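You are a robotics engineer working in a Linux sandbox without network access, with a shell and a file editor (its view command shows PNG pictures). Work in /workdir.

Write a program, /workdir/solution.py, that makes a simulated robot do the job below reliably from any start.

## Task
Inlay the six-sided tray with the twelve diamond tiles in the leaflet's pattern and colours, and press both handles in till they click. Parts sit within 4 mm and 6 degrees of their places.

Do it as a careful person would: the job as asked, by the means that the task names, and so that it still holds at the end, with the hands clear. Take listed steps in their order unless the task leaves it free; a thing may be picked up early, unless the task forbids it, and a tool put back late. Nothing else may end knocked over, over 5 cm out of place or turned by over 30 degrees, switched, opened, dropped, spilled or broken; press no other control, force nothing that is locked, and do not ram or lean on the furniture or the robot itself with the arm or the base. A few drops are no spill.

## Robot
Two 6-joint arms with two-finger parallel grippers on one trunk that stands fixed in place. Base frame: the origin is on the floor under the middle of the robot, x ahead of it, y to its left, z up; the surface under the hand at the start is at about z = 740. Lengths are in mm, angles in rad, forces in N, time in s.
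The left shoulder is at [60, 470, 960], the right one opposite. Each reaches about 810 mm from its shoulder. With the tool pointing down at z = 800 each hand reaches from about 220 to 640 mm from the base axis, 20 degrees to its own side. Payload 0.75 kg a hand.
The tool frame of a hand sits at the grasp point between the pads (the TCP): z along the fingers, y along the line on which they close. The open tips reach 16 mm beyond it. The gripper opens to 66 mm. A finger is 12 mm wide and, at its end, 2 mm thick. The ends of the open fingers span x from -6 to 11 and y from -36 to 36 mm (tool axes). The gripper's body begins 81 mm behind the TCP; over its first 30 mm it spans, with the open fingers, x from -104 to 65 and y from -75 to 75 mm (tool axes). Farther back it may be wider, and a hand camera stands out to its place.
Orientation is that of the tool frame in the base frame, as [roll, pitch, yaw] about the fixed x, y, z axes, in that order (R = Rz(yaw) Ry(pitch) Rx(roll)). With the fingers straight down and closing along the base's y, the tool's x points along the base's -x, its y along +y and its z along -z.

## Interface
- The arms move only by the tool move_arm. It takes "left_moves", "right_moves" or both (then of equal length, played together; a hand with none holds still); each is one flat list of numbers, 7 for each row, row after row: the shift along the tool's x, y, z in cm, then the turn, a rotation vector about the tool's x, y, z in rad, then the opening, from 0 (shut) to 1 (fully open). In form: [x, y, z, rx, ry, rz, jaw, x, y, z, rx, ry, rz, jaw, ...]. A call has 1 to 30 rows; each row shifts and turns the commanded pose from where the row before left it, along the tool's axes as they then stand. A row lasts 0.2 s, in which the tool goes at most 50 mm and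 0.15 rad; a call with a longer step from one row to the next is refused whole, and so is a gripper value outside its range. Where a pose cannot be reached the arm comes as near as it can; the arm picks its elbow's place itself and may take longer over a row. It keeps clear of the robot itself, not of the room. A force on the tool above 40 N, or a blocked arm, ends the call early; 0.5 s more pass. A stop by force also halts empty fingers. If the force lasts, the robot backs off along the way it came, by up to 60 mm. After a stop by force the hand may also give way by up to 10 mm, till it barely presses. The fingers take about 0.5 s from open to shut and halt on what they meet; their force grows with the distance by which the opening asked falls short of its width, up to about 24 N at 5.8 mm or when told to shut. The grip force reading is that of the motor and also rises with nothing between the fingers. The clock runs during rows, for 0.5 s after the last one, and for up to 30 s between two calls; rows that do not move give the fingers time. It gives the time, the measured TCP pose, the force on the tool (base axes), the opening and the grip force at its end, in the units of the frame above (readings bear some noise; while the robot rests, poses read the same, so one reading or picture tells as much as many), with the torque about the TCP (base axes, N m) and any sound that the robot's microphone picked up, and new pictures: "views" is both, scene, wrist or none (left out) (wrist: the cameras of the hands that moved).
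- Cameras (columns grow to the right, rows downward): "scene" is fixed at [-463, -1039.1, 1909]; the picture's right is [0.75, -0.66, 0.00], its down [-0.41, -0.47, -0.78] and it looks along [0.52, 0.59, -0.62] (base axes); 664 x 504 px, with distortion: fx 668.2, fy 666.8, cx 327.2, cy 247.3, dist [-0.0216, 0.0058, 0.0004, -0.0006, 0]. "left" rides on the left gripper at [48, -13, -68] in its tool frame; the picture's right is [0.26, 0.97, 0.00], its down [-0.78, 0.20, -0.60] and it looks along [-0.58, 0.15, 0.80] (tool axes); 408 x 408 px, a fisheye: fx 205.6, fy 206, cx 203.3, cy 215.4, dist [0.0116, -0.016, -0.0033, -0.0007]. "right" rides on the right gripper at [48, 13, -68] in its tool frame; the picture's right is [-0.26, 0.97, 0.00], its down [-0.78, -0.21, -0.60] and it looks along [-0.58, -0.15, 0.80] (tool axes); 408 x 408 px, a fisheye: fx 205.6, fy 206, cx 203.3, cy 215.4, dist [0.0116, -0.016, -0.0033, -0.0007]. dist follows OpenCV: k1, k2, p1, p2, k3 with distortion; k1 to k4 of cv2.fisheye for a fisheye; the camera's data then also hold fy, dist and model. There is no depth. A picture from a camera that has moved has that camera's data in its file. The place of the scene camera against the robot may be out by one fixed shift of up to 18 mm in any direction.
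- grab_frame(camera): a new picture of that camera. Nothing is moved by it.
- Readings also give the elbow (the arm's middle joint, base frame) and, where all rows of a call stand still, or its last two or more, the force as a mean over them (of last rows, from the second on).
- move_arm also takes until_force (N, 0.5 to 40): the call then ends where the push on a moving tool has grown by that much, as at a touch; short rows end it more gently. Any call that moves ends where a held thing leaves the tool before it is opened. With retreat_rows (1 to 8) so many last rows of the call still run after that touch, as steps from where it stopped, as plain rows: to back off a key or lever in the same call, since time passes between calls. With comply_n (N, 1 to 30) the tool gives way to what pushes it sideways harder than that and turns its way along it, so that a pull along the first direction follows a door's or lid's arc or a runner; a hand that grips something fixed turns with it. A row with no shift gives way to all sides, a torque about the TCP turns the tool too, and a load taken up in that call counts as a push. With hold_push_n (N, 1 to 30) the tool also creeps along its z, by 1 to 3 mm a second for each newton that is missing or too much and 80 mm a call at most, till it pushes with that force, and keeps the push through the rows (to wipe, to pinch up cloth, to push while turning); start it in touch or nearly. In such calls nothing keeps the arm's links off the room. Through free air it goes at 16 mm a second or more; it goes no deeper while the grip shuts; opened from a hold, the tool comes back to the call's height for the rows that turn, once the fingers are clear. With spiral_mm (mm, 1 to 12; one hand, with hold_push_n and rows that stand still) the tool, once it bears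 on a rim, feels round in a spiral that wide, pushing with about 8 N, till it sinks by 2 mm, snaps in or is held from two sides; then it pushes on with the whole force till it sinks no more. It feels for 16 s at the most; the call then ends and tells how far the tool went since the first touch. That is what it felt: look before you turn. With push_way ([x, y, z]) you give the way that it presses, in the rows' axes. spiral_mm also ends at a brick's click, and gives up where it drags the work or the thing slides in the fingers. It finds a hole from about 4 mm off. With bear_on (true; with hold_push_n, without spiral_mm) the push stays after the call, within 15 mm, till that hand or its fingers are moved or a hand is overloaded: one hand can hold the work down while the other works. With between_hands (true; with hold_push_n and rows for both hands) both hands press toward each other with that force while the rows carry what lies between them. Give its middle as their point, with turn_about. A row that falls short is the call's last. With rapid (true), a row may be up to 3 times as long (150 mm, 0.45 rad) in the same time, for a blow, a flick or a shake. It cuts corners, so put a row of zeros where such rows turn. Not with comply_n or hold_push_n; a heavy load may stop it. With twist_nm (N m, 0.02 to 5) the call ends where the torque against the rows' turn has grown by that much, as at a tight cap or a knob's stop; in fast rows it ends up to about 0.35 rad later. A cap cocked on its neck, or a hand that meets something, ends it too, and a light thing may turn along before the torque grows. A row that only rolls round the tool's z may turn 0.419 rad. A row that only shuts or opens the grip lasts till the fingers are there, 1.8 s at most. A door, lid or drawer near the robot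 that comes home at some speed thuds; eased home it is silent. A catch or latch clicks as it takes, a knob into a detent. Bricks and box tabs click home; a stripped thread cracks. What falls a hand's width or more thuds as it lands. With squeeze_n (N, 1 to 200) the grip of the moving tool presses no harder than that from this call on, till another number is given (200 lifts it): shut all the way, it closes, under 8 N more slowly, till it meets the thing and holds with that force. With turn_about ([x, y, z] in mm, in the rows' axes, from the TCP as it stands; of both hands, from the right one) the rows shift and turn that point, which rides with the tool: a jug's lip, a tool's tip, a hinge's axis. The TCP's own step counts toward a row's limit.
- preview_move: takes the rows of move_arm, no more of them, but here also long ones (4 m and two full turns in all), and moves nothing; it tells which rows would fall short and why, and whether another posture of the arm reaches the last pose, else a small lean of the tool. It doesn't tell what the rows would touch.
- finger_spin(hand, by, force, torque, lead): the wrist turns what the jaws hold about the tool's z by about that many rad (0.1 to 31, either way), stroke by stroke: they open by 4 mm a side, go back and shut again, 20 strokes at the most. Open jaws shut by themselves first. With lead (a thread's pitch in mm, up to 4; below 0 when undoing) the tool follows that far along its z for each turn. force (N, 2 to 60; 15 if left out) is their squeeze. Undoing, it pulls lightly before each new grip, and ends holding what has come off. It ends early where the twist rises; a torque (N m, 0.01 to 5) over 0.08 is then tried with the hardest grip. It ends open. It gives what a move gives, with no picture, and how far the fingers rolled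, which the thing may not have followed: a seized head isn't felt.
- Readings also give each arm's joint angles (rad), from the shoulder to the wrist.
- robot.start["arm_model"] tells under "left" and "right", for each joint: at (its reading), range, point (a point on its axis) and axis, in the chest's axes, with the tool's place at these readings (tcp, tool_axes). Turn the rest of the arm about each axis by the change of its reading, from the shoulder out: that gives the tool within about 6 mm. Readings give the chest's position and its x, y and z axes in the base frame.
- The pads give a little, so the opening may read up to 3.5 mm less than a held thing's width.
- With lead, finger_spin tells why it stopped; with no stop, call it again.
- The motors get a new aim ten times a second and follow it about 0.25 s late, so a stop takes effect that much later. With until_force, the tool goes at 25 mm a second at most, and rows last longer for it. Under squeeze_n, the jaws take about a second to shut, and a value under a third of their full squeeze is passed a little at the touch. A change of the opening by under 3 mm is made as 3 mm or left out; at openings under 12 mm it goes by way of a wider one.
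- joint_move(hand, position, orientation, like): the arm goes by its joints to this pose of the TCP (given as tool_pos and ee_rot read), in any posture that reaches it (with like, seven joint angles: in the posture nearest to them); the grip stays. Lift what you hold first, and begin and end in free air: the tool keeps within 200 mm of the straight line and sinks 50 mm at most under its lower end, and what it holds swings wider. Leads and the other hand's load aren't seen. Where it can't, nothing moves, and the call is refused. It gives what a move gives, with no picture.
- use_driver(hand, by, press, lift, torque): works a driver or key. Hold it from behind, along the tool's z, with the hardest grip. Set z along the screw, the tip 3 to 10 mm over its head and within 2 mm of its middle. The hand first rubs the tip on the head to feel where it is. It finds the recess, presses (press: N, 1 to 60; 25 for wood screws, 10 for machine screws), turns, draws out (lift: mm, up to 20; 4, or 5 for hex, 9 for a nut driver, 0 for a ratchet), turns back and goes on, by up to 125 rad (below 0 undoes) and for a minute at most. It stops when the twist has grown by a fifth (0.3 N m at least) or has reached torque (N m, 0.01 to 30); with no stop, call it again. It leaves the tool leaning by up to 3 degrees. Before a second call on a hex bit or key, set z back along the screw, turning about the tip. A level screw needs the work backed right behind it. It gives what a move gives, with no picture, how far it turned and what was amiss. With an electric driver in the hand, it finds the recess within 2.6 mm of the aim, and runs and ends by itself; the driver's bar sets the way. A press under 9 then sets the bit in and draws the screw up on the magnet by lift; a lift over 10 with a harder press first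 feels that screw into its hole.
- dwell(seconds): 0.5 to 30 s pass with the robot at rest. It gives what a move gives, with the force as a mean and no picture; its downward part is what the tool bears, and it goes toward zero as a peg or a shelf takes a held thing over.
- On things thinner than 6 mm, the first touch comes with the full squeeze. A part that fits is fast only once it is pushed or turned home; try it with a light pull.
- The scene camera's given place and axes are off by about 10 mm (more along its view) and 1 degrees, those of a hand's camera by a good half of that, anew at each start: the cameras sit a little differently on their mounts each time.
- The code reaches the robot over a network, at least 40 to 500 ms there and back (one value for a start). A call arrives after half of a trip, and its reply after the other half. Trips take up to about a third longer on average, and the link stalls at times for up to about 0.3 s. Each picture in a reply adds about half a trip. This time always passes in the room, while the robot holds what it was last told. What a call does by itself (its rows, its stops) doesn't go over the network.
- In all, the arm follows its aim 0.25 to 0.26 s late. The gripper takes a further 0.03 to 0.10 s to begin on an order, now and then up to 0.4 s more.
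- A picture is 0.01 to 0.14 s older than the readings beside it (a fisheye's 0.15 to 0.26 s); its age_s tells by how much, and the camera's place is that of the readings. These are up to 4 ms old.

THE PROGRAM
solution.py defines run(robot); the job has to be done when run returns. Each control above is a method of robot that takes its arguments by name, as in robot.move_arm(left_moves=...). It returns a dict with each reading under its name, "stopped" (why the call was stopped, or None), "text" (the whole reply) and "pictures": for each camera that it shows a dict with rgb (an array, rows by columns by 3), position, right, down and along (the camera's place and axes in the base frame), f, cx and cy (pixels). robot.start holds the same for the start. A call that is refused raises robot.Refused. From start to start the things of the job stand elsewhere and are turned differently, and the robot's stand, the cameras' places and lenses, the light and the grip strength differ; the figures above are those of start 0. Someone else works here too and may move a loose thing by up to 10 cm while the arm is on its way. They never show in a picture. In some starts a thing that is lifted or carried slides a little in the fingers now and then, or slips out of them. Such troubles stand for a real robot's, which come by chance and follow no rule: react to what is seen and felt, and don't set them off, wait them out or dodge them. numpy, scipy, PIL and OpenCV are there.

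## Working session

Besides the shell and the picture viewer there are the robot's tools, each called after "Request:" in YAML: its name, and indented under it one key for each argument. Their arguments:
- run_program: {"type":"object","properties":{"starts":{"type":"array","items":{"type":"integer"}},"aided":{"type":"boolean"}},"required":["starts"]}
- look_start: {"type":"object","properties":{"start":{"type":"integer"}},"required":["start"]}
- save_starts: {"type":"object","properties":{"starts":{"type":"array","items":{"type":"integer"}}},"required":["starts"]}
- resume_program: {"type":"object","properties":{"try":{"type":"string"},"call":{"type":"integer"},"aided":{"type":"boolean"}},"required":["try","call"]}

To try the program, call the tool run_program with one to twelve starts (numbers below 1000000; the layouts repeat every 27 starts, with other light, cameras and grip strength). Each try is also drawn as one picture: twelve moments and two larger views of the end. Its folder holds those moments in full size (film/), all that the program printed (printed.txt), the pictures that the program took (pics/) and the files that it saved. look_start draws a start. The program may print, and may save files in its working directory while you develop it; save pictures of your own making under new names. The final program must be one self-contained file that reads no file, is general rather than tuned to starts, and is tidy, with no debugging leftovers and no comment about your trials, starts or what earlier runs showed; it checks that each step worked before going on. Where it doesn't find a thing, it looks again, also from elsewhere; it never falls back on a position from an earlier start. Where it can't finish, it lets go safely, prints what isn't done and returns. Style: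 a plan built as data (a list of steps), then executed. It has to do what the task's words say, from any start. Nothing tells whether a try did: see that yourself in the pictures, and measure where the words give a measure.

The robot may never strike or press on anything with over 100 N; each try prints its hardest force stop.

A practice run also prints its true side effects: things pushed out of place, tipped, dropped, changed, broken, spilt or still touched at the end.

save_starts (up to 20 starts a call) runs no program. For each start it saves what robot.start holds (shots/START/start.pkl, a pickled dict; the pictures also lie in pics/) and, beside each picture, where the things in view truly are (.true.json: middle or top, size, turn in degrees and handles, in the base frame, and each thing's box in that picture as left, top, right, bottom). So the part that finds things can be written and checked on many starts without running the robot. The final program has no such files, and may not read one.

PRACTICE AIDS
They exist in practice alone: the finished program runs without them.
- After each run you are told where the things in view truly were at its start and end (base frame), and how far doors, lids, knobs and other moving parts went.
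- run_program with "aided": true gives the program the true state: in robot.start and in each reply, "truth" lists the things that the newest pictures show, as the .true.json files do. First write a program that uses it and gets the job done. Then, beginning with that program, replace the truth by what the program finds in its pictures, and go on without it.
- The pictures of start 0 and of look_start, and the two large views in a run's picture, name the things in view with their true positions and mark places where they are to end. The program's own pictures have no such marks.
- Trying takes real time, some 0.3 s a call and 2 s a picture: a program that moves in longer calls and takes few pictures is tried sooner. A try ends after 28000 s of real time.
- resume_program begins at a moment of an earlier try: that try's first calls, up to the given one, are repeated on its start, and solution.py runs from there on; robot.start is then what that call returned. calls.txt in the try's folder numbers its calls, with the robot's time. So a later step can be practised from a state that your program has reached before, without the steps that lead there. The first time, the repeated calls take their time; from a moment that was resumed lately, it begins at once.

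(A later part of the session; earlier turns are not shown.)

```bash
cd /workdir; cat src/e_arm.py src/b_kin.py; awk '$1>=1085 && $1<=1300' runs/034_start80/log.txt | cut -c1-170 | grep -v -E 'set_jaw|tray view|refind' | head -30
```

```text
# ---------------------------------------------------------------- driving the arms

JOINT_SIGN = {"left": np.array([-1, 1, 1, -1, 1, -1]), "right": np.ones(6)}
CAMERA_MOUNT = {"left": pose((43.5, -12.65, -68.0), rot((-0.5448, -0.4189, 1.2639))),
                "right": pose((43.5, 12.6, -67.5), rot((-0.4491, -0.5835, 1.7592)))}
# A joint rests off its command by its sag under load, and trails it by its friction.
JOINT_SAG = np.array([0, 22, 9, 0, 1.5, 0]) / 1000
JOINT_TRAIL = np.array([4.5, 12, 6, 2, 2.5, 4]) / 1000
JOINT_GIVE = np.array([14, 3.5, 5, 12.5, 11, 30]) / 1e6             # rad for each N mm
JOINT_SLACK = np.array([0.6, 0.8, 1.2, 1.5, 1.5, 3.0]) / 1000       # misses too small to chase
LAG_DOUBT = np.r_[np.array([2, 10, 8, 2, 3, 2]) / 1000, 0.4 * JOINT_TRAIL]      # of the sag and of the trail
SCATTER = np.r_[[0.5] * 3, [0.005] * 3]                             # each move ends so far off its command

# The errors of an arm's readings: of its joints, of the hand on the wrist, of the shoulder's
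# place, and a remainder at the hand that holds only near the present posture.
JOINTS, HAND, BASE, LOCAL = (slice(k, k + 6) for k in range(0, 24, 6))
ERROR_SIZE = np.r_[np.array([1.5, 0.8, 0.8, 3, 2, 2]) * DEG, [1.5] * 3, [0.6 * DEG] * 3,
                   [4] * 3, [1.2 * DEG] * 3, [0.9] * 3, [0.3 * DEG] * 3]
TRAY_GUESS = np.array([520.0, 25.0, BOARD_TOP])
FINGERTIP_OFFSET = np.array([3.8, 0, -0.5, 0, 0, 0])


class Trouble(Exception):
    """A step did not work out."""


class Arm:
    """One arm, steered by its joints so that their friction can be allowed for."""

    def __init__(self, rig, hand, first):
        self.rig, self.hand, self.side = rig, hand, SIDE[hand]
        self.part = slice(first, first + len(ERROR_SIZE))
        self.mount, self.tint = CAMERA_MOUNT[hand], None
        self.lag, self.lag_doubt, self.way = np.r_[JOINT_SAG, JOINT_TRAIL], np.diag(LAG_DOUBT ** 2), np.zeros(6)
        self.load, self.grip = None, None           # what the hand holds, and how
        self.jaw, self.q = JAW_OPEN, self.read_joints()
        self.shunned = []                           # poses at which the present step has met trouble
        self.lose_track()

    def reading(self, name):
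        return self.rig.now[f"{self.hand}_{name}"]

    def read_joints(self):
        """The joint readings, sharpened by the reading of the tool's pose."""
        q = np.array(self.reading("joint angles"))[[0, 1, 3, 4, 5, 6]] * JOINT_SIGN[self.hand]
        read = pose(self.reading("tool_pos"), Rotation.from_euler("xyz", self.reading("ee_rot")).as_matrix())
        scale = 1 / np.r_[[0.25] * 3, [0.0007] * 3]
        J = jacobian(self.hand, q) * scale[:, None]
        return q + np.linalg.solve(J.T @ J + np.eye(6) / 0.0005 ** 2, J.T @ (offset(read, forward(self.hand, q)) * scale))

    def note_readings(self):
        q = self.read_joints()
        self.rig.fade(slice(self.part.start + LOCAL.start, self.part.stop), ERROR_SIZE[LOCAL],
                      math.exp(-np.linalg.norm(q - self.q) / 0.6))
        self.q = q

    def errors(self):
        """The joints' errors, and those of the base and the hand as transforms."""
        x, at = self.rig.state[self.part], pose(shoulder(self.hand))
        return x[JOINTS], nudged(at, x[BASE]) @ inv(at), nudged(np.eye(4), x[HAND] + x[LOCAL] + FINGERTIP_OFFSET)

    def tool(self, q=None):
        """Where the hand truly is at these joint readings."""
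        joints, base, hand = self.errors()
        return base @ forward(self.hand, (self.q if q is None else q) + joints) @ hand

    def solver(self):
        """A function that gives the joint readings at which the hand truly has a pose."""
        joints, base, hand = self.errors()
        base, hand = inv(base), inv(hand)
        return lambda T: inverse(self.hand, base @ T @ hand, 0.19) - joints

    def error_effect(self, point):
        """The nudge about a point that each of the arm's errors gives to what the hand carries."""
        def about(centre, axes):
            return np.block([[axes, np.cross(axes.T, point - centre).T], [np.zeros((3, 3)), axes]])
        T = self.tool()
        at_hand = about(T[:3, 3], T[:3, :3])
        return np.hstack([jacobian(self.hand, self.q, point), at_hand, about(shoulder(self.hand), np.eye(3)), at_hand])

    def lose_track(self):
        """After a stop the commanded pose can only be guessed."""
        self.command, self.effort, self.synced = forward(self.hand, self.q), np.zeros(6), False

    def sync(self, T):
        """Goes to a pose in free air by a call that makes the commanded pose known."""
        q = self.solver()(T) - self.lag[:6]
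        if joint_room(q) < -0.01:
            raise Trouble(f"a pose is beyond the {self.hand} arm's reach")
        self.command, self.effort = forward(self.hand, q), np.zeros(6)
        self.rig.call("joint_move", hand=self.hand, position=self.command[:3, 3].tolist(),
                      orientation=Rotation.from_matrix(self.command[:3, :3]).as_euler("xyz").tolist(),
                      like=np.insert(q * JOINT_SIGN[self.hand], 2, 0).tolist())
        self.synced = not self.rig.now["stopped"]

    def path_between(self, origin, goal, pace):
        """Postures, one a row, that ease the hand to the goal with its height changing evenly."""
        start, end = forward(self.hand, origin), forward(self.hand, goal)
        length = max(np.linalg.norm(end[:3, 3] - start[:3, 3]), 330 * np.abs(goal - origin).max())
        count, path = math.ceil(1.5 * length / pace) + 1, []
        for t in np.arange(1, count + 1) / count:
            t = t * t * (3 - 2 * t)
            q = origin + t * (goal - origin)
            T = forward(self.hand, q)
            T[2, 3] = start[2, 3] + t * (end[2, 3] - start[2, 3])
            level = inverse(self.hand, T)
            path.append(level if np.abs(level - q).max() < 0.35 else q)
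        return path

    def rows_to(self, end):
        """The rows that take the commanded pose to this one, in the steps that the robot accepts."""
        shift, turn = apart(end, self.command)
        rows, count = [], math.ceil(max(shift / 48, turn * DEG / 0.145, 1))
        for left in range(count, 0, -1):
            step = inv(self.command) @ end
            shift, turn = (step[:3, 3] / left).round(1), (rotvec(step[:3, :3]) / left).round(4)
            rows.append([*(shift / 10), *turn, self.jaw / JAW_OPEN])
            self.command = self.command @ pose(shift, rot(turn))
        return rows

    def rows_along(self, path, effort):
        """The rows that lead the joints through these postures, each pushed by its lag and a growing effort."""
        rows, last, self.way = [], self.q.copy(), np.zeros(6)
        for q, self.effort in zip(path, np.linspace(self.effort, effort, len(path) + 1)[1:]):
            turning = np.abs(q - last) > JOINT_SLACK
            self.way[turning] = np.sign(q - last)[turning]
            last[turning] = q[turning]
            rows += self.rows_to(forward(self.hand, q - self.lag[:6] + self.way * self.lag[6:] + self.effort))
        return rows

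    def still_row(self):
        return [0, 0, 0, 0, 0, 0, self.jaw / JAW_OPEN]

    def learn_lag(self, moved):
        """Takes up how far off their commands the joints just driven came to rest."""
        self.lag_doubt += np.diag(LAG_DOUBT ** 2 * min(0.01 + moved, 1.0) * np.repeat([1, 0.3], 6))
        miss, driven = self.q - inverse(self.hand, self.command), self.way != 0
        scatter = np.linalg.solve(jacobian(self.hand, self.q), np.diag(SCATTER))
        noise = scatter @ scatter.T
        noise = (noise + np.diag(0.3 * noise.diagonal() + 1e-6))[driven][:, driven]
        H = np.c_[np.eye(6), -np.diag(self.way)][driven]
        if np.isfinite(miss).all():
            gain = self.lag_doubt @ H.T @ np.linalg.inv(H @ self.lag_doubt @ H.T + noise)
            self.lag += gain @ (miss[driven] - H @ self.lag)
            self.lag_doubt -= gain @ H @ self.lag_doubt
            self.lag[6:] = np.clip(self.lag[6:], 0.3 * JOINT_TRAIL, 1.8 * JOINT_TRAIL)

    def rows_for(self, T, pace, via=(), push=(0, 0, 0)):
        """The rows that take the hand to a true pose, where its fingertips are to bring the force push to bear."""
        postures = [self.q, *self.solver()(np.array([*via, T]))]
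        if joint_room(np.array(postures[1:])).min() < -0.01:
            raise Trouble(f"a pose is beyond the {self.hand} arm's reach")
        path = [q for origin, goal in zip(postures, postures[1:]) for q in self.path_between(origin, goal, pace)]
        tips = apply(forward(self.hand, path[-1]), TIP * UP)
        return self.rows_along(path, JOINT_GIVE * (np.asarray(push) @ jacobian(self.hand, path[-1], tips)[:3]))

    def go(self, T, pace=30.0, free=True, via=(), push=(0, 0, 0)):
        """Moves the hand to a true pose and tells by what nudge it misses it. Lags are learnt from free moves."""
        origin = self.q
        self.rig.play({self: self.rows_for(T, pace, via, push)})
        if free:
            self.learn_lag(np.linalg.norm(self.q - origin))
        return offset(T, self.tool())

    def shun(self):
        self.shunned.append(self.tool())

    def troubles_near(self, poses):
        """How many of the shunned poses each of these is like."""
        return sum((np.linalg.norm(poses[..., :2, 3] - T[:2, 3], axis=-1) < 45)
                   & ((poses[..., :3, :3] * T[:3, :3]).sum((-1, -2)) > 1 + 2 * math.cos(12 * DEG)) for T in self.shunned)

    def open(self, width=JAW_OPEN):
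        """Has the empty fingers open to this width with the next move."""
        if self.load:
            raise Trouble(f"the {self.hand} hand is not free")
        self.jaw = width

    def set_jaw(self, width):
        self.jaw = float(np.clip(width, 0, JAW_OPEN))
        self.rig.play({self: [self.still_row()]})
        return self.reading("width")

    def look(self):
        """A new picture from the hand's camera, without the parts that the hand takes up."""
        reply = self.rig.play({self: []}, views="wrist")
        view = View(reply["pictures"].get(self.hand) or self.rig.robot.grab_frame(camera=self.hand)["pictures"][self.hand])
        view.arm, view.q, view.width = self, self.q.copy(), self.reading("width")
        self.frame(view)
        return view

    def frame(self, view):
        """Gives a view its pose by what is now known of the arm."""
        view.T = self.tool(view.q) @ self.mount
        self.frame_mask(view)

    def frame_mask(self, view):
        view.usable = view.lit.copy()
        view.usable[345:] = 0
        for part in both_fingers(FINGER_END, view.width) + both_fingers(FINGER_ROOT, view.width):
            view.cover(part, self.mount)


class Rig:
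    """The robot, with a running estimate of its errors and of the tray's place (x, y, yaw)."""

    def __init__(self, robot):
        self.robot, self.now, self.clicks = robot, robot.start, 0
        sizes = np.r_[np.zeros(3), ERROR_SIZE, ERROR_SIZE]
        self.state, self.doubt = np.zeros(len(sizes)), np.diag(sizes ** 2)
        self.state[:2] = TRAY_GUESS[:2]
        self.arms = [Arm(self, hand, 3 + k * len(ERROR_SIZE)) for k, hand in enumerate(HANDS)]

    def fade(self, part, sizes, keep):
        self.state[part] *= keep
        self.doubt[part, :] *= keep
        self.doubt[:, part] *= keep
        self.doubt[part, part] += np.diag((1 - keep ** 2) * sizes ** 2)

    def call(self, name, **arguments):
        try:
            self.now = getattr(self.robot, name)(**arguments)
        except self.robot.Refused as refusal:
            raise Trouble(f"a move was refused: {refusal}")
        self.clicks += any(line.startswith("heard") and ("snap" in line or "click" in line)
                           for line in self.now["text"].lower().splitlines())
        for arm in self.arms:
            arm.note_readings()
        return self.now

    def play(self, rows, **options):
        """Plays the rows of one arm or both, and a still one; a stop leaves the commanded poses unknown."""
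        count = max(map(len, rows.values())) + 1
        rows = {arm: own + [arm.still_row()] * (count - len(own)) for arm, own in rows.items()}
        for first in range(0, count, 30):
            moves = {f"{arm.hand}_moves": np.ravel(own[first:first + 30]).tolist() for arm, own in rows.items()}
            if self.call("move_arm", **moves, **options)["stopped"]:
                for arm in self.arms:
                    arm.lose_track()
                raise Trouble(f"a move was stopped: {self.now['stopped']}")
        return self.now

    @property
    def tray(self):
        x, y, yaw = self.state[:3]
        return flat_pose(x, y, BOARD_TOP, yaw)

    def unsettle_tray(self, shift, turn):
        self.doubt[:3, :3] += np.diag(np.array([shift, shift, turn * DEG]) ** 2)

    def sighting(self, view):
        """How the tray's pose as a view gives it follows from the state, and how doubtful it is."""
        J = np.zeros((6, len(self.state)))
        J[[0, 1, 5], [0, 1, 2]] = 1
        J[:, view.arm.part] = -view.arm.error_effect(self.tray[:3, 3])
        return J, J @ self.doubt @ J.T + np.linalg.inv(spread(0.15, 0.05))

    def learn_from(self, view, fit):
        """Takes up a fit of the tray that was made with the doubt that sighting gave."""
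        J, doubt = self.sighting(view)
        gain = self.doubt @ J.T @ np.linalg.inv(doubt)
        self.state += gain @ offset(fit.T, self.tray)
        self.doubt -= gain @ (doubt - np.linalg.inv(fit.info)) @ gain.T
        view.arm.frame(view)

    def learn_level(self, view, fit, level):
        """Takes up a fit of a thing if its height and tilt suit this pose of one that lies flat."""
        J = np.zeros((3, len(self.state)))
        J[:, view.arm.part] = -view.arm.error_effect(fit.T[:3, 3])[2:5]
        miss = offset(fit.T, level)[2:5]
        doubt = J @ self.doubt @ J.T + (np.linalg.inv(fit.info) + np.linalg.inv(spread(0.5, 0.3)))[2:5, 2:5]
        if miss @ np.linalg.solve(doubt, miss) > 16:
            return False
        gain, seen = self.doubt @ J.T @ np.linalg.inv(doubt), inv(view.T) @ fit.T
        self.state += gain @ miss
        self.doubt -= gain @ doubt @ gain.T
        view.arm.frame(view)
        fit.T = view.T @ seen
        return True


# ---------------------------------------------------------------- arm

UPPER_ARM = np.array([60.0, 0.0, 300.0])
FOREARM, HAND_LENGTH = 300.0, 199.7
JOINT_LOW = np.array([-3.05, -1.81, 0.20, -3.05, -1.83, -3.05])
JOINT_HIGH = np.array([3.05, 1.2217, 3.10, 3.05, 2.19, 3.05])


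def shoulder(hand):
    return np.array([60.0, 470.0 * SIDE[hand], 960.0])


def forward(hand, q, frames=False):
    """Pose of the TCP; with frames also the joints' axes and a point on each."""
    R0 = rot_z(q[0])
    R2 = R0 @ rot_y(q[1] + q[2])
    R3 = R2 @ rot_z(q[3])
    R = R3 @ rot_y(q[4]) @ rot_z(q[5])
    base = shoulder(hand)
    elbow = base + R0 @ rot_y(q[1]) @ UPPER_ARM
    wrist = elbow + FOREARM * R2[:, 2]
    T = pose(wrist + HAND_LENGTH * R[:, 2], R)
    if not frames:
        return T
    axes = np.array([UP, R0[:, 1], R0[:, 1], R2[:, 2], R3[:, 1], R[:, 2]])
    return T, axes, np.array([base, base, elbow, wrist, wrist, wrist])


def jacobian(hand, q, point=None):
    T, axes, points = forward(hand, q, True)
    point = T[:3, 3] if point is None else point
    return np.vstack([np.cross(axes, point - points).T, axes.T])


def inverse(hand, T, least_bend=0.0):
    """Joint angles for one pose or many, elbow up and wrist bent down; nan well beyond the arm's length."""
    w = T[..., :3, 3] - HAND_LENGTH * T[..., :3, 2] - shoulder(hand)
    upper, crook = np.linalg.norm(UPPER_ARM), math.atan2(UPPER_ARM[0], UPPER_ARM[2])
    fold = ((w ** 2).sum(-1) - upper ** 2 - FOREARM ** 2) / (2 * upper * FOREARM)
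    bend = np.where(np.abs(fold) < 1.06, np.arccos(np.clip(fold, -1, math.cos(least_bend))), np.nan)
    waist = np.arctan2(w[..., 1], w[..., 0])
    first = (np.arctan2(np.hypot(w[..., 0], w[..., 1]), w[..., 2])
             - np.arctan2(FOREARM * np.sin(bend), upper + FOREARM * np.cos(bend)))
    cw, sw, cp, sp = np.cos(waist), np.sin(waist), np.cos(first + bend), np.sin(first + bend)
    forearm = np.stack([cw * cp, sw * cp, -sp, -sw, cw, 0 * cw, cw * sp, sw * sp, cp], -1)
    M = forearm.reshape(w.shape + (3,)) @ T[..., :3, :3]
    return np.stack([waist, first - crook, bend + crook, np.arctan2(M[..., 1, 2], M[..., 0, 2]),
                     np.arccos(np.clip(M[..., 2, 2], -1, 1)), np.arctan2(M[..., 2, 1], -M[..., 2, 0])], -1)


def joint_room(q):
    """How far (rad) postures are from the joints' ends, a stretched elbow and a straight wrist."""
    ends = np.minimum(q - JOINT_LOW, JOINT_HIGH - q).min(-1)
    return np.nan_to_num(np.min([ends, (q[..., 2] - 0.35) * 0.35, (q[..., 4] - 0.15) * 0.6], 0), nan=-1.0)

1085  < spot_tray  = [(491.6,-22.0,755.5 y-1.7 t1.5) 0.62] 
1085 < find_tray  = view141 
1085 > survey 
1115  > study  brass(469.5,-25.0,755.0 y-0.5 t0.0) [637.5, 351.0, 765.0] [view142 view143 view144 view145 view146 view147]
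1124   < locate  = fit(645.2,332.8,760.8 y-79.9 t64.4) 136/194 
1124  < study  = True [1.1s]
1124  > study  brass(469.5,-25.0,755.0 y-0.5 t0.0) [634.5, -426.0, 765.0] [view142 view143 view144 view145 view146 view147]
1134   < locate  = fit(651.5,-421.0,761.5 y37.1 t82.9) 144/199 
1134  < study  = True [1.1s]
1134 > review_inlay 
1145 > fit_handle  left
1145  > fetch 
1145   > clear_away  []
1145   < clear_away  = False 
1145   > pick  <1.35 brass(645.2,332.8,760.8 y-79.9 t64.4) L w12/24 c0.36 tool-tilt19 ->(490.8,99.7,809.2 y-0.5 t0.0)>
1157     go L (644.1,337.7,782.9 y99.5 t17.6) miss [ 0.5 -0.1 -0.2] [-0.1  0.1 -0. ] F [-5.7, 1.1, 0.4]
1159     go L (644.3,337.7,774.9 y99.5 t17.6) miss [-0.3 -0.1  0.3] [-0.2 -0.  -0.1] F [-6.2, 0.3, 0.5]
1163   < pick  = True 
1163  < fetch  = <1.35 brass(645.6,332.9,763.4 y-79.8 t61.9) L w12/24 c0.36 tool-tilt18 ->(490.8,99.7,809.2 y-0.5 t0.0)> 
1163  > start_peg  <1.35 brass(645.6,332.9,763.4 y-79.8 t61.9) L w12/24 c0.36 tool-tilt18 ->(490.8,99.7,809.2 y-0.5 t0.0)> 1.00
1171    grip view155 shift(tool) [-0.   0.9 -0.7] turn [ 1.4 -0.1  0.5] (75, 106) 95 (75, 106) w 11.8
1176    go L (480.6,109.9,843.4 y-162.7 t61.9) miss [ 1.5 -0.7  2.4] [-0.3 -0.3  0.1] F [-0.2, 0.7, -0.3]
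1177    grip view156 shift(tool) [ 0.  -0.1 -0.1] turn [0.2 0.1 0.1] (90, 110) 1 (90, 110) w 11.8
1179    go L (480.7,109.8,833.2 y-162.6 t61.7) miss [-0.4 -0.4 -0.5] [-0.1 -0.2 -0.2] F [-1.8, 1.0, 0.6]
1180    grip view157 shift(tool) [-0.   0.1  0.2] turn [-0.2  0.1 -0. ] (84, 109) 1 (84, 109) w 11.8
1182    go L (480.2,110.3,828.4 y-162.5 t62.0) miss [-0.7  0.4 -0.6] [-0.1 -0.1 -0.1] F [0.5, -0.2, 0.5]
1183    go L (480.2,110.3,824.4 y-162.5 t62.0) miss [ 0.1  0.  -0.2] [-0.1 -0.1 -0. ] F [0.9, -0.5, 1.1]
1188    go L (483.5,107.2,815.4 y-162.5 t62.0) miss [ 0.6 -0.4  0.8] [-0.1 -0.2 -0.2] F [-4.1, 3.9, 3.9]
1189    grip view158 shift(tool) [-0.6  0.5 -1.4] turn [-2.9 -0.8 -1.2] (69, 104) 95 (70, 105) w 11.7
1189 STROKE 0 158 [-0.3  1.  -5.6] [-2.4  3.9  0. ]
```

```bash
cd /workdir; cat src/h_plan.py src/g_bench.py
```

```text
# ---------------------------------------------------------------- choosing grips

Carry = namedtuple("Carry", "cost thing arm grip goal")
BARE = Relief([])
STANDOFF = 4.5                      # of the shut fingers from what they are about to push
PUSHER = np.array([p for p in np.vstack(both_fingers(hull_points(FINGER_END, 41), 0)) if p[2] > TIP - 12])


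def strain(arm, poses, least=LEAST_ROOM):
    """A cost for having the hand at each pose, which grows toward the end of the arm's reach and with past troubles."""
    room = joint_room(arm.solver()(poses))
    return np.where(room > least, 0.03 / np.maximum(room, least), np.inf) + 0.3 * arm.troubles_near(poses)


def room_under(relief, poses, opening):
    """How far the hand could sink at these poses; the lower finger of a tilted one may just brush."""
    return relief.clearance(poses, hand_parts(opening)) + 5 * np.abs(poses[:, 2, 1])


def grip_costs(arm, grips, T, relief):
    """What each grip costs an arm on a thing at this pose; infinite where the hand cannot get there."""
    poses = T @ np.array([grip.T for grip in grips])
    costs = np.maximum(strain(arm, poses), strain(arm, pose(35 * UP) @ poses)) + 0.2 * (1 + poses[:, 2, 2])
    openings = np.array([grip.opening for grip in grips])
    for opening in set(openings):
        chosen = np.isfinite(costs) & (openings == opening)
        if chosen.any():
            gap = room_under(relief, poses[chosen], opening)
            costs[chosen] += np.where(gap > 0, 0.1 * np.exp(-gap), np.inf)
    return costs


class Ways:
    """The ways in which either arm can take a thing where it lies, and bring it to a goal."""

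    def __init__(self, bench, thing, goal=None):
        self.bench, self.thing, self.relief = bench, thing, bench.relief(thing)
        own = np.array([grip.cost for grip in thing.GRIPS])
        T = thing.rests(self.relief)(thing.T[None])[0]
        T = T if apart(T, thing.T)[0] < 4 else thing.T
        self.take = {arm: own + 0.3 * thing.moves + grip_costs(arm, thing.GRIPS, T, self.relief)
                     for arm in bench.arms if thing in bench.lying() and not bench.burdens(thing)}
        own = np.where([grip.fitting for grip in thing.GRIPS], own, np.inf)
        self.goals = [] if goal is None else twins(goal)
        self.bring = {(arm, k): own + 2 * grip_costs(arm, thing.GRIPS, T, self.relief)
                      for arm in bench.arms for k, T in enumerate(self.goals)
                      if isinstance(thing, Tile) or arm.side * (inv(bench.rig.tray) @ T)[1, 3] > 0}

    def direct(self):
        """The best carry straight to the goal, if there is one."""
        carries = []
        for (arm, k), bring in self.bring.items():
            costs = self.take.get(arm, np.inf) + bring
            carries.append(Carry(costs.min(), self.thing, arm, self.thing.GRIPS[costs.argmin()], self.goals[k]))
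        return cheapest(carries)

    def free_spots(self):
        """Frames on the bare board in which the thing could lie with room around it."""
        spots = np.array([self.bench.board @ flat_pose(x, y, 0, yaw * DEG)
                          for x in range(-140, 141, 20) for y in range(-380, 381, 20) for yaw in range(0, 360, 15)])
        points = carried(spots @ self.thing.LYING, self.thing.POINTS[::2])
        return spots[(self.relief.height(points, 14) == BOARD_TOP).all(1) & (self.relief.height(points) == BOARD_TOP).all(1)]

    def lowered(self, grip, shares):
        """The ways to have a held thing on a bare top, as costs and poses: flat, or tilted to spare the hand."""
        for flip, share in itertools.product(twins(np.eye(4)), shares):
            T = self.thing.LYING @ flip
            fingers = (T @ grip.T)[:3, 2]
            tilt = share * math.acos(np.clip(-fingers[2], -1, 1))
            T = self.thing.rests(BARE)(nudged(T, np.r_[0, 0, 0, tilt * unit(np.cross(UP, fingers))])[None])[0]
            lack = -room_under(BARE, (T @ grip.T)[None], grip.opening)[0]
            if lack < 13 * share ** 2:
                yield (tilt / (20 * DEG)) ** 2, raised(T, max(lack, 0) - TABLE_TOP)

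    def options_at(self, spots, holds, shares=(0,)):
        """For each spot the best of these holds (cost, arm, grip): its cost, and its arm, grip and the thing's pose."""
        table, options = [], []
        for cost, arm, grip in holds:
            for extra, T in self.lowered(grip, shares) if len([o for o in options if o[0] is arm]) < 90 else ():
                table.append(cost + extra + strain(arm, spots @ (T @ grip.T)))
                options.append((arm, grip, T))
        if not options:
            return np.full(len(spots), np.inf), []
        return np.min(table, 0), [options[k] for k in np.argmin(table, 0)]

    def holds(self, tables):
        """The usable grips of these tables of costs (by arm), the cheapest first."""
        holds = [(costs[k], arm, self.thing.GRIPS[k]) for arm, costs in tables for k in np.flatnonzero(np.isfinite(costs))]
        return sorted(holds, key=lambda hold: hold[0])

    def relay(self, holds=None):
        """The best carry to a spot on the board from which the goal can be reached, if there is one."""
        spots = self.free_spots()
        if not len(spots):
            return None
        costs, first = self.options_at(spots, holds or self.holds(self.take.items()), (0, 0.35, 0.7, 1))
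        hops = [first]
        if len(self.goals):
            onward, second = self.options_at(spots, self.holds((arm, costs) for (arm, _), costs in self.bring.items()))
            costs, hops = costs + onward, [first, second]
        costs = costs + np.linalg.norm(spots[:, :2, 3] - self.thing.place[:2], axis=1) / 4000
        for other in self.bench.lying(self.thing):
            costs = costs + 0.5 * np.exp((60 - np.linalg.norm(spots[:, :2, 3] - other.place[:2], axis=1)) / 25)
        for k in np.argsort(costs)[:min(600, np.isfinite(costs).sum())]:
            if all(room_under(self.relief, (spots[k] @ T @ grip.T)[None], grip.opening + 4)[0] > -1
                   for _, grip, T in (hop[k] for hop in hops)):
                arm, grip, T = first[k]
                return Carry(costs[k], self.thing, arm, grip, spots[k] @ T)
        return None


def easiest(arms, poses):
    """The arm, and the one of these poses, with which the hand is most upright and has reach to spare."""
    poses = np.array(poses)
    costs = np.array([np.maximum(strain(arm, poses), strain(arm, pose(50 * UP) @ poses)) + 1 + poses[:, 2, 2] for arm in arms])
    if np.isinf(costs.min()):
        raise Trouble("a place is out of reach")
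    return arms[costs.min(1).argmin()], poses[costs.min(0).argmin()]


def pushing_pose(R, point, way, depth):
    """The shut hand with axes R, about to push this way on a wall whose top edge runs through the point."""
    T = grip_pose(R, point, -UP, depth)
    ahead = apply(T, PUSHER) - point
    return shifted(T, -((ahead[ahead[:, 2] < 0] @ way).max() + STANDOFF) * way)


def shove_options():
    """The hand's poses from which a tile can be pushed by a side, the directions, and costs; in the tile's frame."""
    options = []
    for bearing, turn, lean, along in itertools.product((60, 120, 240, 300), range(0, 360, 15), range(0, 41, 8), (0, 7, -7)):
        way, side, _ = rot_z(bearing * DEG).T
        T = pushing_pose(tool_axes((bearing + turn) * DEG, lean * DEG), along * side - TILE_WIDTH / 2 * way, way, 6.5)
        options.append((T, way, 0.3 * (lean / 30) ** 2 + abs(along) / 20 + 0.3 * abs(math.cos(turn * DEG))))
    return [np.array(column) for column in zip(*options)]


SHOVES = shove_options()


def best_shove(bench, tile, way):
    """How to push a tile about this way, if there is room: an arm, its shut hand beside the tile, the direction."""
    poses, ways = tile.T @ SHOVES[0], unit(SHOVES[1] @ tile.T[:3, :3].T * [1, 1, 0])
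    costs = SHOVES[2] - 3 * ways @ unit(way)
    costs[(bench.relief(tile).clearance(poses, hand_parts(0)) < 0) | (ways @ unit(way) < 0.3)] = np.inf
    costs = np.array([costs + 2 * np.maximum(strain(arm, poses), strain(arm, pose(45 * UP) @ poses)) for arm in bench.arms])
    if np.isinf(costs.min()):
        return None
    best = costs.min(0).argmin()
    return bench.arms[costs[:, best].argmin()], poses[best], ways[best]


def best_drag(bench, thing):
    """How to draw a thing nearer by bearing on it with the shut fingers: an arm, its first pose and its shift."""
    arm, others = bench.arm_near(thing.place), bench.relief(thing)
    radial, points = math.atan2(*(thing.place - shoulder(arm.hand))[1::-1]), apply(thing.T, thing.POINTS)
    outward, tops = rot_z(radial)[:, 0], apply(thing.T, 0.9 * thing.INSIDE) + np.ravel(thing.RADII)[0] * UP
    poses = np.array([grip_pose(tool_axes(radial, lean * DEG), top + 11 * outward, -UP, 3)
                      for top in tops for lean in range(0, 55, 3)])
    aside = np.abs(np.cross(outward, poses[:, :3, 3] - thing.place)[:, 2])
    costs, drags = strain(arm, poses, LEAST_ROOM / 2) + 1 + poses[:, 2, 2] + aside / 100, []
    for distance in (50, 35, 20):
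        shifts = np.linspace(0, -distance, 11)[:, None] * outward
        gap = np.min([others.clearance(pose(shift) @ poses, hand_parts(0)) for shift in shifts[::5]], 0)
        if (others.height(points + shifts[:, None]) < others.height(points) + 1).all():
            drags += [(costs[k] - distance / 100, arm, poses[k], shifts[-1]) for k in np.flatnonzero((gap > 0) & (costs < 9))]
    return min(drags, key=lambda drag: drag[0])[1:] if drags else None


def cheapest(carries):
    return min((carry for carry in carries if carry and np.isfinite(carry.cost)), key=lambda c: c.cost, default=None)


def outline_of(T):
    return apply(T, at_height(TILE_CORNERS, 0))[:, :2]


def room_about(T, neighbours, shifts=np.zeros((1, 2))):
    """The least gap to the rim and to these poses of tiles that a tile has at each shift from a pose in the tray."""
    own = outline_of(T)
    corners = own + shifts[:, None]
    room = RIM_IN - (corners @ side_normals(hexagon(RIM_IN)).T).max((1, 2))
    for other in map(outline_of, neighbours):
        normals = np.vstack([side_normals(own), side_normals(other)])
        room = np.minimum(room, ((other @ normals.T).min(0) - (corners @ normals.T).max(1)).max(1))
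    return room


def easiest_entry(slot, neighbours):
    """The pose near a slot at which a tile has most room, and that room."""
    aim = slot_pose(slot, 0.0 if is_outer(slot) else 1.2)
    shifts = np.array(list(itertools.product(np.arange(-4, 4.1, 0.25), repeat=2)))
    room = room_about(aim, neighbours, shifts)
    best = np.argmax(np.minimum(room, 2.2) - 0.1 * np.linalg.norm(shifts, axis=1))
    return shifted(aim, [*shifts[best], 0]), room[best]


# ---------------------------------------------------------------- the work place

LEAST_ROOM = 0.08                   # joint room that a planned pose has to leave


def backed(T, distance):
    """The hand drawn back as nearly upward as the plane of its fingers allows."""
    return shifted(T, distance * unit(UP - T[2, 1] * T[:3, 1]))


class Bench:
    """What is known of the board and the things on it, and the means to look at them."""

    def __init__(self, robot):
        self.rig = Rig(robot)
        self.arms, self.things = self.rig.arms, []
        self.leaflet = self.scheme = None

    @property
    def board(self):
        return self.rig.tray @ pose((-TRAY_ON_BOARD, 0, 0))

    def lying(self, *without):
        """The things that no hand holds."""
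        return [thing for thing in self.things if thing not in without and not thing.held]

    def relief(self, *without):
        faces = [face for thing in self.lying(*without) for face in thing.faces()]
        faces += fixture_faces(self.board, self.rig.tray)
        return Relief(faces + ([] if self.leaflet is None else leaflet_faces(self.leaflet)))

    def solids_near(self, place, reach, *without):
        return [solid for thing in self.lying(*without) if np.linalg.norm(thing.place - place) < reach
                for solid in thing.solids()]

    def hiding(self, thing, place):
        """The solids that may hide a part of a thing at this place."""
        by_tray = np.linalg.norm(place - self.rig.tray[:3, 3]) < 220
        return self.solids_near(place, 130, thing) + [placed(solid, self.rig.tray) for solid in TRAY_SOLIDS if by_tray]

    def at_home(self, home):
        return next((thing for thing in self.things if thing.home == home), None)

    def slot_near(self, tile, shift, turn):
        """The free slot of its colour that a tile is this near to; an inner one counts once it is walled in."""
        for slot in SLOTS:
            if (self.scheme[lie_of(slot)] == tile.stuff and self.at_home(slot) in (None, tile)
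                    and np.less(apart(twin_near(tile.kept, slot_pose(slot)), slot_pose(slot)), (shift, turn)).all()
                    and (is_outer(slot) or all(self.at_home(other) for other in neighbours_of(slot)[:2]))):
                return slot
        return None

    def tiles_in_tray(self):
        """The tiles in the tray, the outermost first."""
        tiles = [thing for thing in self.lying() if isinstance(thing, Tile) and thing.in_tray]
        return sorted(tiles, key=lambda tile: -np.linalg.norm(tile.kept[:2, 3]))

    def note_homes(self):
        """A tile that lies flat on the tray's floor, about in a slot, belongs there."""
        for tile in self.tiles_in_tray():
            tile.home = self.slot_near(tile, 15, 20) if on_floor(tile.kept) else None

    def burdens(self, thing):
        """The things that lie on this one."""
        points = apply(thing.T, thing.POINTS)
        return [other for other in self.lying(thing) if np.linalg.norm(other.place - thing.place) < 110
                and other.place[2] > thing.place[2] + 2
                and (Relief(other.faces()).height(points) > thing.place[2] + 6).sum() > 3]

    def arm_near(self, place):
        return min(self.arms, key=lambda arm: np.linalg.norm(place - shoulder(arm.hand)))

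    # ---- getting about

    def park_pose(self, arm):
        return pose((340, 470 * arm.side, 980), tool_axes(0, 0))

    def park(self, arm):
        if apart(arm.tool(), self.park_pose(arm))[0] > 60:
            self.travel(arm, self.park_pose(arm))

    def travel(self, arm, goal):
        """Takes a hand to a pose in free air by the lowest way that is clear; the other hand gives room."""
        other, = [a for a in self.arms if a is not arm]
        if not arm.synced:
            arm.sync(raised(arm.tool(), 40))
        if np.linalg.norm(goal[:2, 3] - other.tool()[:2, 3]) < 420 and apart(goal, self.park_pose(arm))[0] > 1:
            self.park(other)
        relief, parts, start = self.relief(), hand_parts(max(arm.jaw, arm.reading("width"))), arm.tool()
        if arm.load:
            parts.append((apply(inv(arm.grip), arm.load.POINTS), 10, np.max(arm.load.RADII)))
        parts, solve = [(points, 10, below) for points, _, below in parts], arm.solver()
        for level in (0, 830, 860, 900, 950, 1000):
            first, last = (raised(T, max(0, level - T[2, 3])) for T in (start, goal))
            if min(joint_room(solve(first)), joint_room(solve(last))) < -0.01:
                continue
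            way = np.array([arm.tool(q) for q in arm.path_between(solve(first), solve(last), 15)])
            if relief.clearance(way, parts).min() > 8:
                break
        else:
            first, last = self.park_pose(arm), raised(goal, 30)
            arm.go(raised(start, 30), 20)
        for T in [T for T, end in ((first, start), (last, goal)) if apart(T, end)[0] > 1] + [goal]:
            arm.go(T, 40)

    def viewpoint(self, arm, point, distance, aside=0.0, heading=None, leans=(0, 10, 20, 30, 38)):
        """A pose from which the hand's camera sees a point from about this far, clear of the fingers."""
        solve, relief = arm.solver(), self.relief()
        radial = math.atan2(*(point - shoulder(arm.hand))[1::-1])
        axes = [tool_axes(radial if heading is None else heading, lean * DEG) for lean in leans]
        poses = [pose(point - R @ (arm.mount[:3, 3] + farther * distance * unit([-0.2, aside, 1])), R)
                 for farther in (1, 1.25, 1.6, 2) for R in axes]
        for T in sorted(poses, key=arm.troubles_near):
            if joint_room(solve(T)) > LEAST_ROOM and relief.clearance(T[None], hand_parts(JAW_OPEN))[0] > 20:
                return T
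        raise Trouble("there is no place to look from")

    # ---- looking

    def look(self, arm):
        """A picture, from which the grip on a held thing and the arm's errors are brought up to date."""
        view = arm.look()
        if arm.load:
            self.check_grip(view)
            self.mask(view)
        view.has_tray = self.calibrate(view)
        self.mask(view)
        return view

    def look_at(self, arm, point, distance, **manner):
        arm.open()
        self.travel(arm, self.viewpoint(arm, point, distance, **manner))
        return self.look(arm)

    def mask(self, view):
        arm = view.arm
        if arm.load:
            arm.load.T = arm.tool() @ inv(arm.grip)
            for part in arm.load.parts():
                view.cover(part)

    def calibrate(self, view, starts=None):
        """Learns from the tray, if the view shows enough of it, where the hand is against it."""
        tray = self.rig.tray
        solids = self.solids_near(tray[:3, 3], 200) + [placed(TILE_HALO, tile.T) for tile in self.tiles_in_tray()]
        if np.linalg.norm(view.T[:3, 3] - tray[:3, 3]) > 450:
            return False
        if len(shown_edges(view, moved_edges(TRAY_EDGES, tray), solids)) < 50:
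            return False
        view.fit = fit = fit_tray(self.rig, view, solids, starts)
        if fit.share < 0.62 or fit.met < 40:
            return False
        self.rig.learn_from(view, fit)
        return True

    def check_grip(self, view):
        """Measures how the held thing lies in the fingers."""
        arm = view.arm
        thing, tool = arm.load, arm.tool()
        if arm.reading("width") < min(grip.width for grip in thing.GRIPS) - 5:
            raise Trouble(f"the {thing} has slipped out of the fingers")
        expected, rng = tool @ inv(arm.grip), np.random.default_rng(0)
        solids = self.hiding(thing, expected[:3, 3])

        def credible(fit):
            return thing.trusts(fit) or fit.share > 0.6 and np.less(apart(fit.T, expected), (2.5, 4)).all()

        def rank(fit):
            slip = np.dot(apart(fit.T, expected), (1.2, 0.4))
            return credible(fit), fit.merit + thing.COLOUR_WEIGHT * thing.match([view], fit.T[None])[0] - min(slip, 12)

        def fits_from(starts):
            return [thing.fit([view], T, spread((3, 1.5, 3), 6, tool), solids=solids) for T in starts]
        fit = thing.fit([view], expected, spread((4, 1, 3), (6, 6, 3), tool), (8, 5, 3, 2, 2), solids)
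        for wide in (0.6, 1.5):
            if thing.trusts(fit) and fit.share > thing.SURE_SHARE:
                break
            sizes = wide * np.array(thing.SLIP)
            guess, _ = search(lambda poses: thing.match([view], tool @ poses), [inv(arm.grip)], sizes, 400, 12)
            fits = fits_from(tool @ np.vstack([[guess], scattered(np.array([inv(arm.grip)] * 24), 0.7 * sizes, rng),
                                               scattered(np.array([guess] * 16), sizes * np.repeat([0.3, 0.7], 3), rng)]))
            fits += fits_from(f.T for f in sorted(fits, key=rank)[-6:])
            fit = max(fit, *fits, key=rank)
        if not credible(fit):
            raise Trouble(f"the {thing} cannot be made out in the fingers")
        arm.grip = inv(fit.T) @ tool

    def find_tray(self, arm):
        """Looks at the tray from close by, wherever it may have got to."""
        arm.open()
        for distance, heading in ((230, -60), (260, -35), (300, -15)):
            self.travel(arm, self.viewpoint(arm, apply(self.rig.tray, [0, 40 * arm.side, 15]), distance,
                                            heading=heading * arm.side * DEG))
            view = arm.look()
            T, _ = spot_tray(view, self.rig.tray[:3, 3], (120, 120))
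            if self.calibrate(view, [T, self.rig.tray]) and view.fit.share > 0.75:
                return view
        raise Trouble("the tray was not found")

    def find_tray_again(self):
        self.rig.unsettle_tray(10, 2)
        self.find_tray(self.arms[0])

    def get_ready(self):
        """Measures the cameras and the arms, finds the tray and reads the leaflet."""
        rig, spots = self.rig, []
        for arm in sorted(self.arms, key=lambda arm: -abs(arm.tool()[1, 3])):
            arm.sync(self.park_pose(arm))
        outlook = {arm: pose((430, 150 * arm.side, 1000), tool_axes(-30 * arm.side * DEG, 10 * DEG)) for arm in self.arms}
        for arm in self.arms:
            views = [arm.look()]
            for T in (shifted(outlook[arm], (-20, 130 * arm.side, 0)), outlook[arm]):
                self.travel(arm, T)
                views.append(arm.look())
            if fit_mount(arm, views).share < 0.6:
                raise Trouble(f"the {arm.hand} hand's fingers cannot be made out")
            arm.tint = board_tint(views)
            spots.append(spot_tray(views[-1], TRAY_GUESS, (220, 270)))
        T, _ = max(spots, key=lambda spot: spot[1])
        rig.state[:3] = [T[0, 3], T[1, 3], wrap(yaw_of(T), math.pi)]
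        rig.unsettle_tray(20, 3)
        views = []
        for arm in self.arms[::-1]:
            self.find_tray(arm)
            self.travel(arm, outlook[arm])
            views.append(self.look(arm))
        self.leaflet, self.scheme, rating = read_leaflet(views, self.board)
        if rating < 0.15:
            raise Trouble("the leaflet could not be read")

    # ---- finding the loose things

    def locate(self, thing, views, place):
        """The best fit, in the first view, of a thing that lies somewhere near a place."""
        best, solids = None, self.hiding(thing, place)
        for T in thing.guesses(views, place, self.relief(thing)):
            fit = thing.fit(views[:1], T, spread(3, 4), solids=solids)
            best = fit if best is None or fit.merit > best.merit else best
            if thing.trusts(best) and best.share > 0.93:
                break
        return best

    def accept(self, thing, view, fit):
        """Gives a thing its fitted pose; one that lies flat on the board also tells how the hand stands."""
        T = fit.T = twin_near(fit.T, thing.T)
        for lying in twins(thing.LYING):
            level = flat_pose(T[0, 3], T[1, 3], BOARD_TOP, yaw_of(T @ inv(lying))) @ lying
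            if (apart(level, T)[1] < 5 and (self.relief(thing).height(apply(level, thing.POINTS), 2) == BOARD_TOP).all()
                    and self.rig.learn_level(view, fit, level)):
                break
        thing.T = fit.T
        self.note_homes()

    def refind(self, thing, view):
        """Fits a thing near its known pose; tells whether it was there."""
        fit = thing.refit(view, self.hiding(thing, thing.place))
        there = thing.trusts(fit) and thing.shows(view, fit.T)
        if there:
            self.accept(thing, view, fit)
        return there

    def places_of(self, thing, views, centre, half):
        """Where the views show a thing's stuff that belongs to no other known thing."""
        others = [other for other in self.lying(thing)
                  if other.stuff == thing.stuff or isinstance(thing, Tile) and other.home is None]
        for view in views:
            view.arm.frame_mask(view)
            view.cover(hull_points(np.vstack(leaflet_faces(self.leaflet)), 7))
            for part in [part for other in others for part in other.parts()]:
                view.cover(part, grow=2)
        places = seeds(views, thing.stuff, np.r_[centre[:2], BOARD_TOP + 10], half, *thing.SEEDS)
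        for view in views:
            view.arm.frame_mask(view)
        return places

    def is_new(self, thing, T):
        """Whether a thing found at this pose is not just another, known one."""
        return all(type(other) is not type(thing) or apart(T, other.T)[0] > 8 for other in self.lying(thing))

    def study(self, thing, place, earlier=()):
        """Looks closely from two sides at a place; tells whether the thing was found about there."""
        arm = self.arm_near(place)
        views = [self.look_at(arm, place, 175, aside=aside) for aside in (0.45, -0.45)][::-1]
        for seed in self.places_of(thing, views, place, (130, 130))[:3]:
            near = best_views(views, seed, 2)
            fit = self.locate(thing, near + best_views(earlier, seed, 2), seed)
            if fit and thing.trusts(fit) and self.is_new(thing, fit.T):
                thing.T = fit.T
                if near[0] is views[0]:
                    self.accept(thing, near[0], fit)
                return True
        return False

    def find_again(self, thing):
        if not self.study(thing, thing.place):
            raise Trouble(f"a {thing} has gone from its place")

    def survey(self):
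        """Finds every loose thing afresh, and looks from further places while one is missing."""
        self.things = [thing for thing in self.things if thing.home is not None]
        wanted = [Tile(self.rig, colour, self.board) for colour in COLOURS for _ in range(4)]
        wanted += [Handle(self.rig, "brass", self.board) for _ in range(2)]
        for thing in self.things:
            wanted.remove(next(other for other in wanted if other.stuff == thing.stuff))
        views = []
        for outlooks in ([(-40, 290, 310), (150, 310, 290), (0, 60, 290)],
                         [(-110, 200, 210), (-110, 400, 210), (40, 420, 210), (190, 400, 210), (120, 220, 210), (0, 50, 200)]):
            for arm in self.arms:
                views += [self.look_at(arm, apply(self.board, [x, y * arm.side, 5]), distance, heading=0.0)
                          for x, y, distance in outlooks]
            for closely in (False, True):
                tried = []
                for thing in list(wanted):
                    if (closely or isinstance(thing, Tile)) and self.seek(thing, views, closely, tried):
                        self.things.append(thing)
                        self.note_homes()
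                        wanted.remove(thing)
            if not wanted:
                return
        raise Trouble("not found: " + ", ".join(map(str, wanted)))

    def seek(self, thing, views, closely, tried):
        """Finds one more thing of a kind: a flat tile in the survey's views, others by a closer look."""
        for place in self.places_of(thing, views, self.board[:3, 3], (270, 530)):
            if any(stuff == thing.stuff and np.linalg.norm(place - p) < 30 for stuff, p in tried):
                continue
            if closely and self.study(thing, place, views):
                return True
            near = best_views(views, place, 2)
            if not closely and near:
                T = next(thing.guesses(near, place, self.relief()))
                fit = thing.fit(near[:1], T, spread((4, 4, 2), (1, 1, 6)), solids=self.solids_near(place, 130))
                inside = np.abs(apply(inv(self.board), fit.T[:3, 3]))[:2] < np.array(BOARD_HALF) - 10
                if fit.met >= 50 and fit.share > 0.88 and inside.all() and self.is_new(thing, fit.T):
                    thing.T = flat_pose(*fit.T[:2, 3], T[2, 3], yaw_of(fit.T))
                    return True
            tried.append((thing.stuff, place))
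        return False
```

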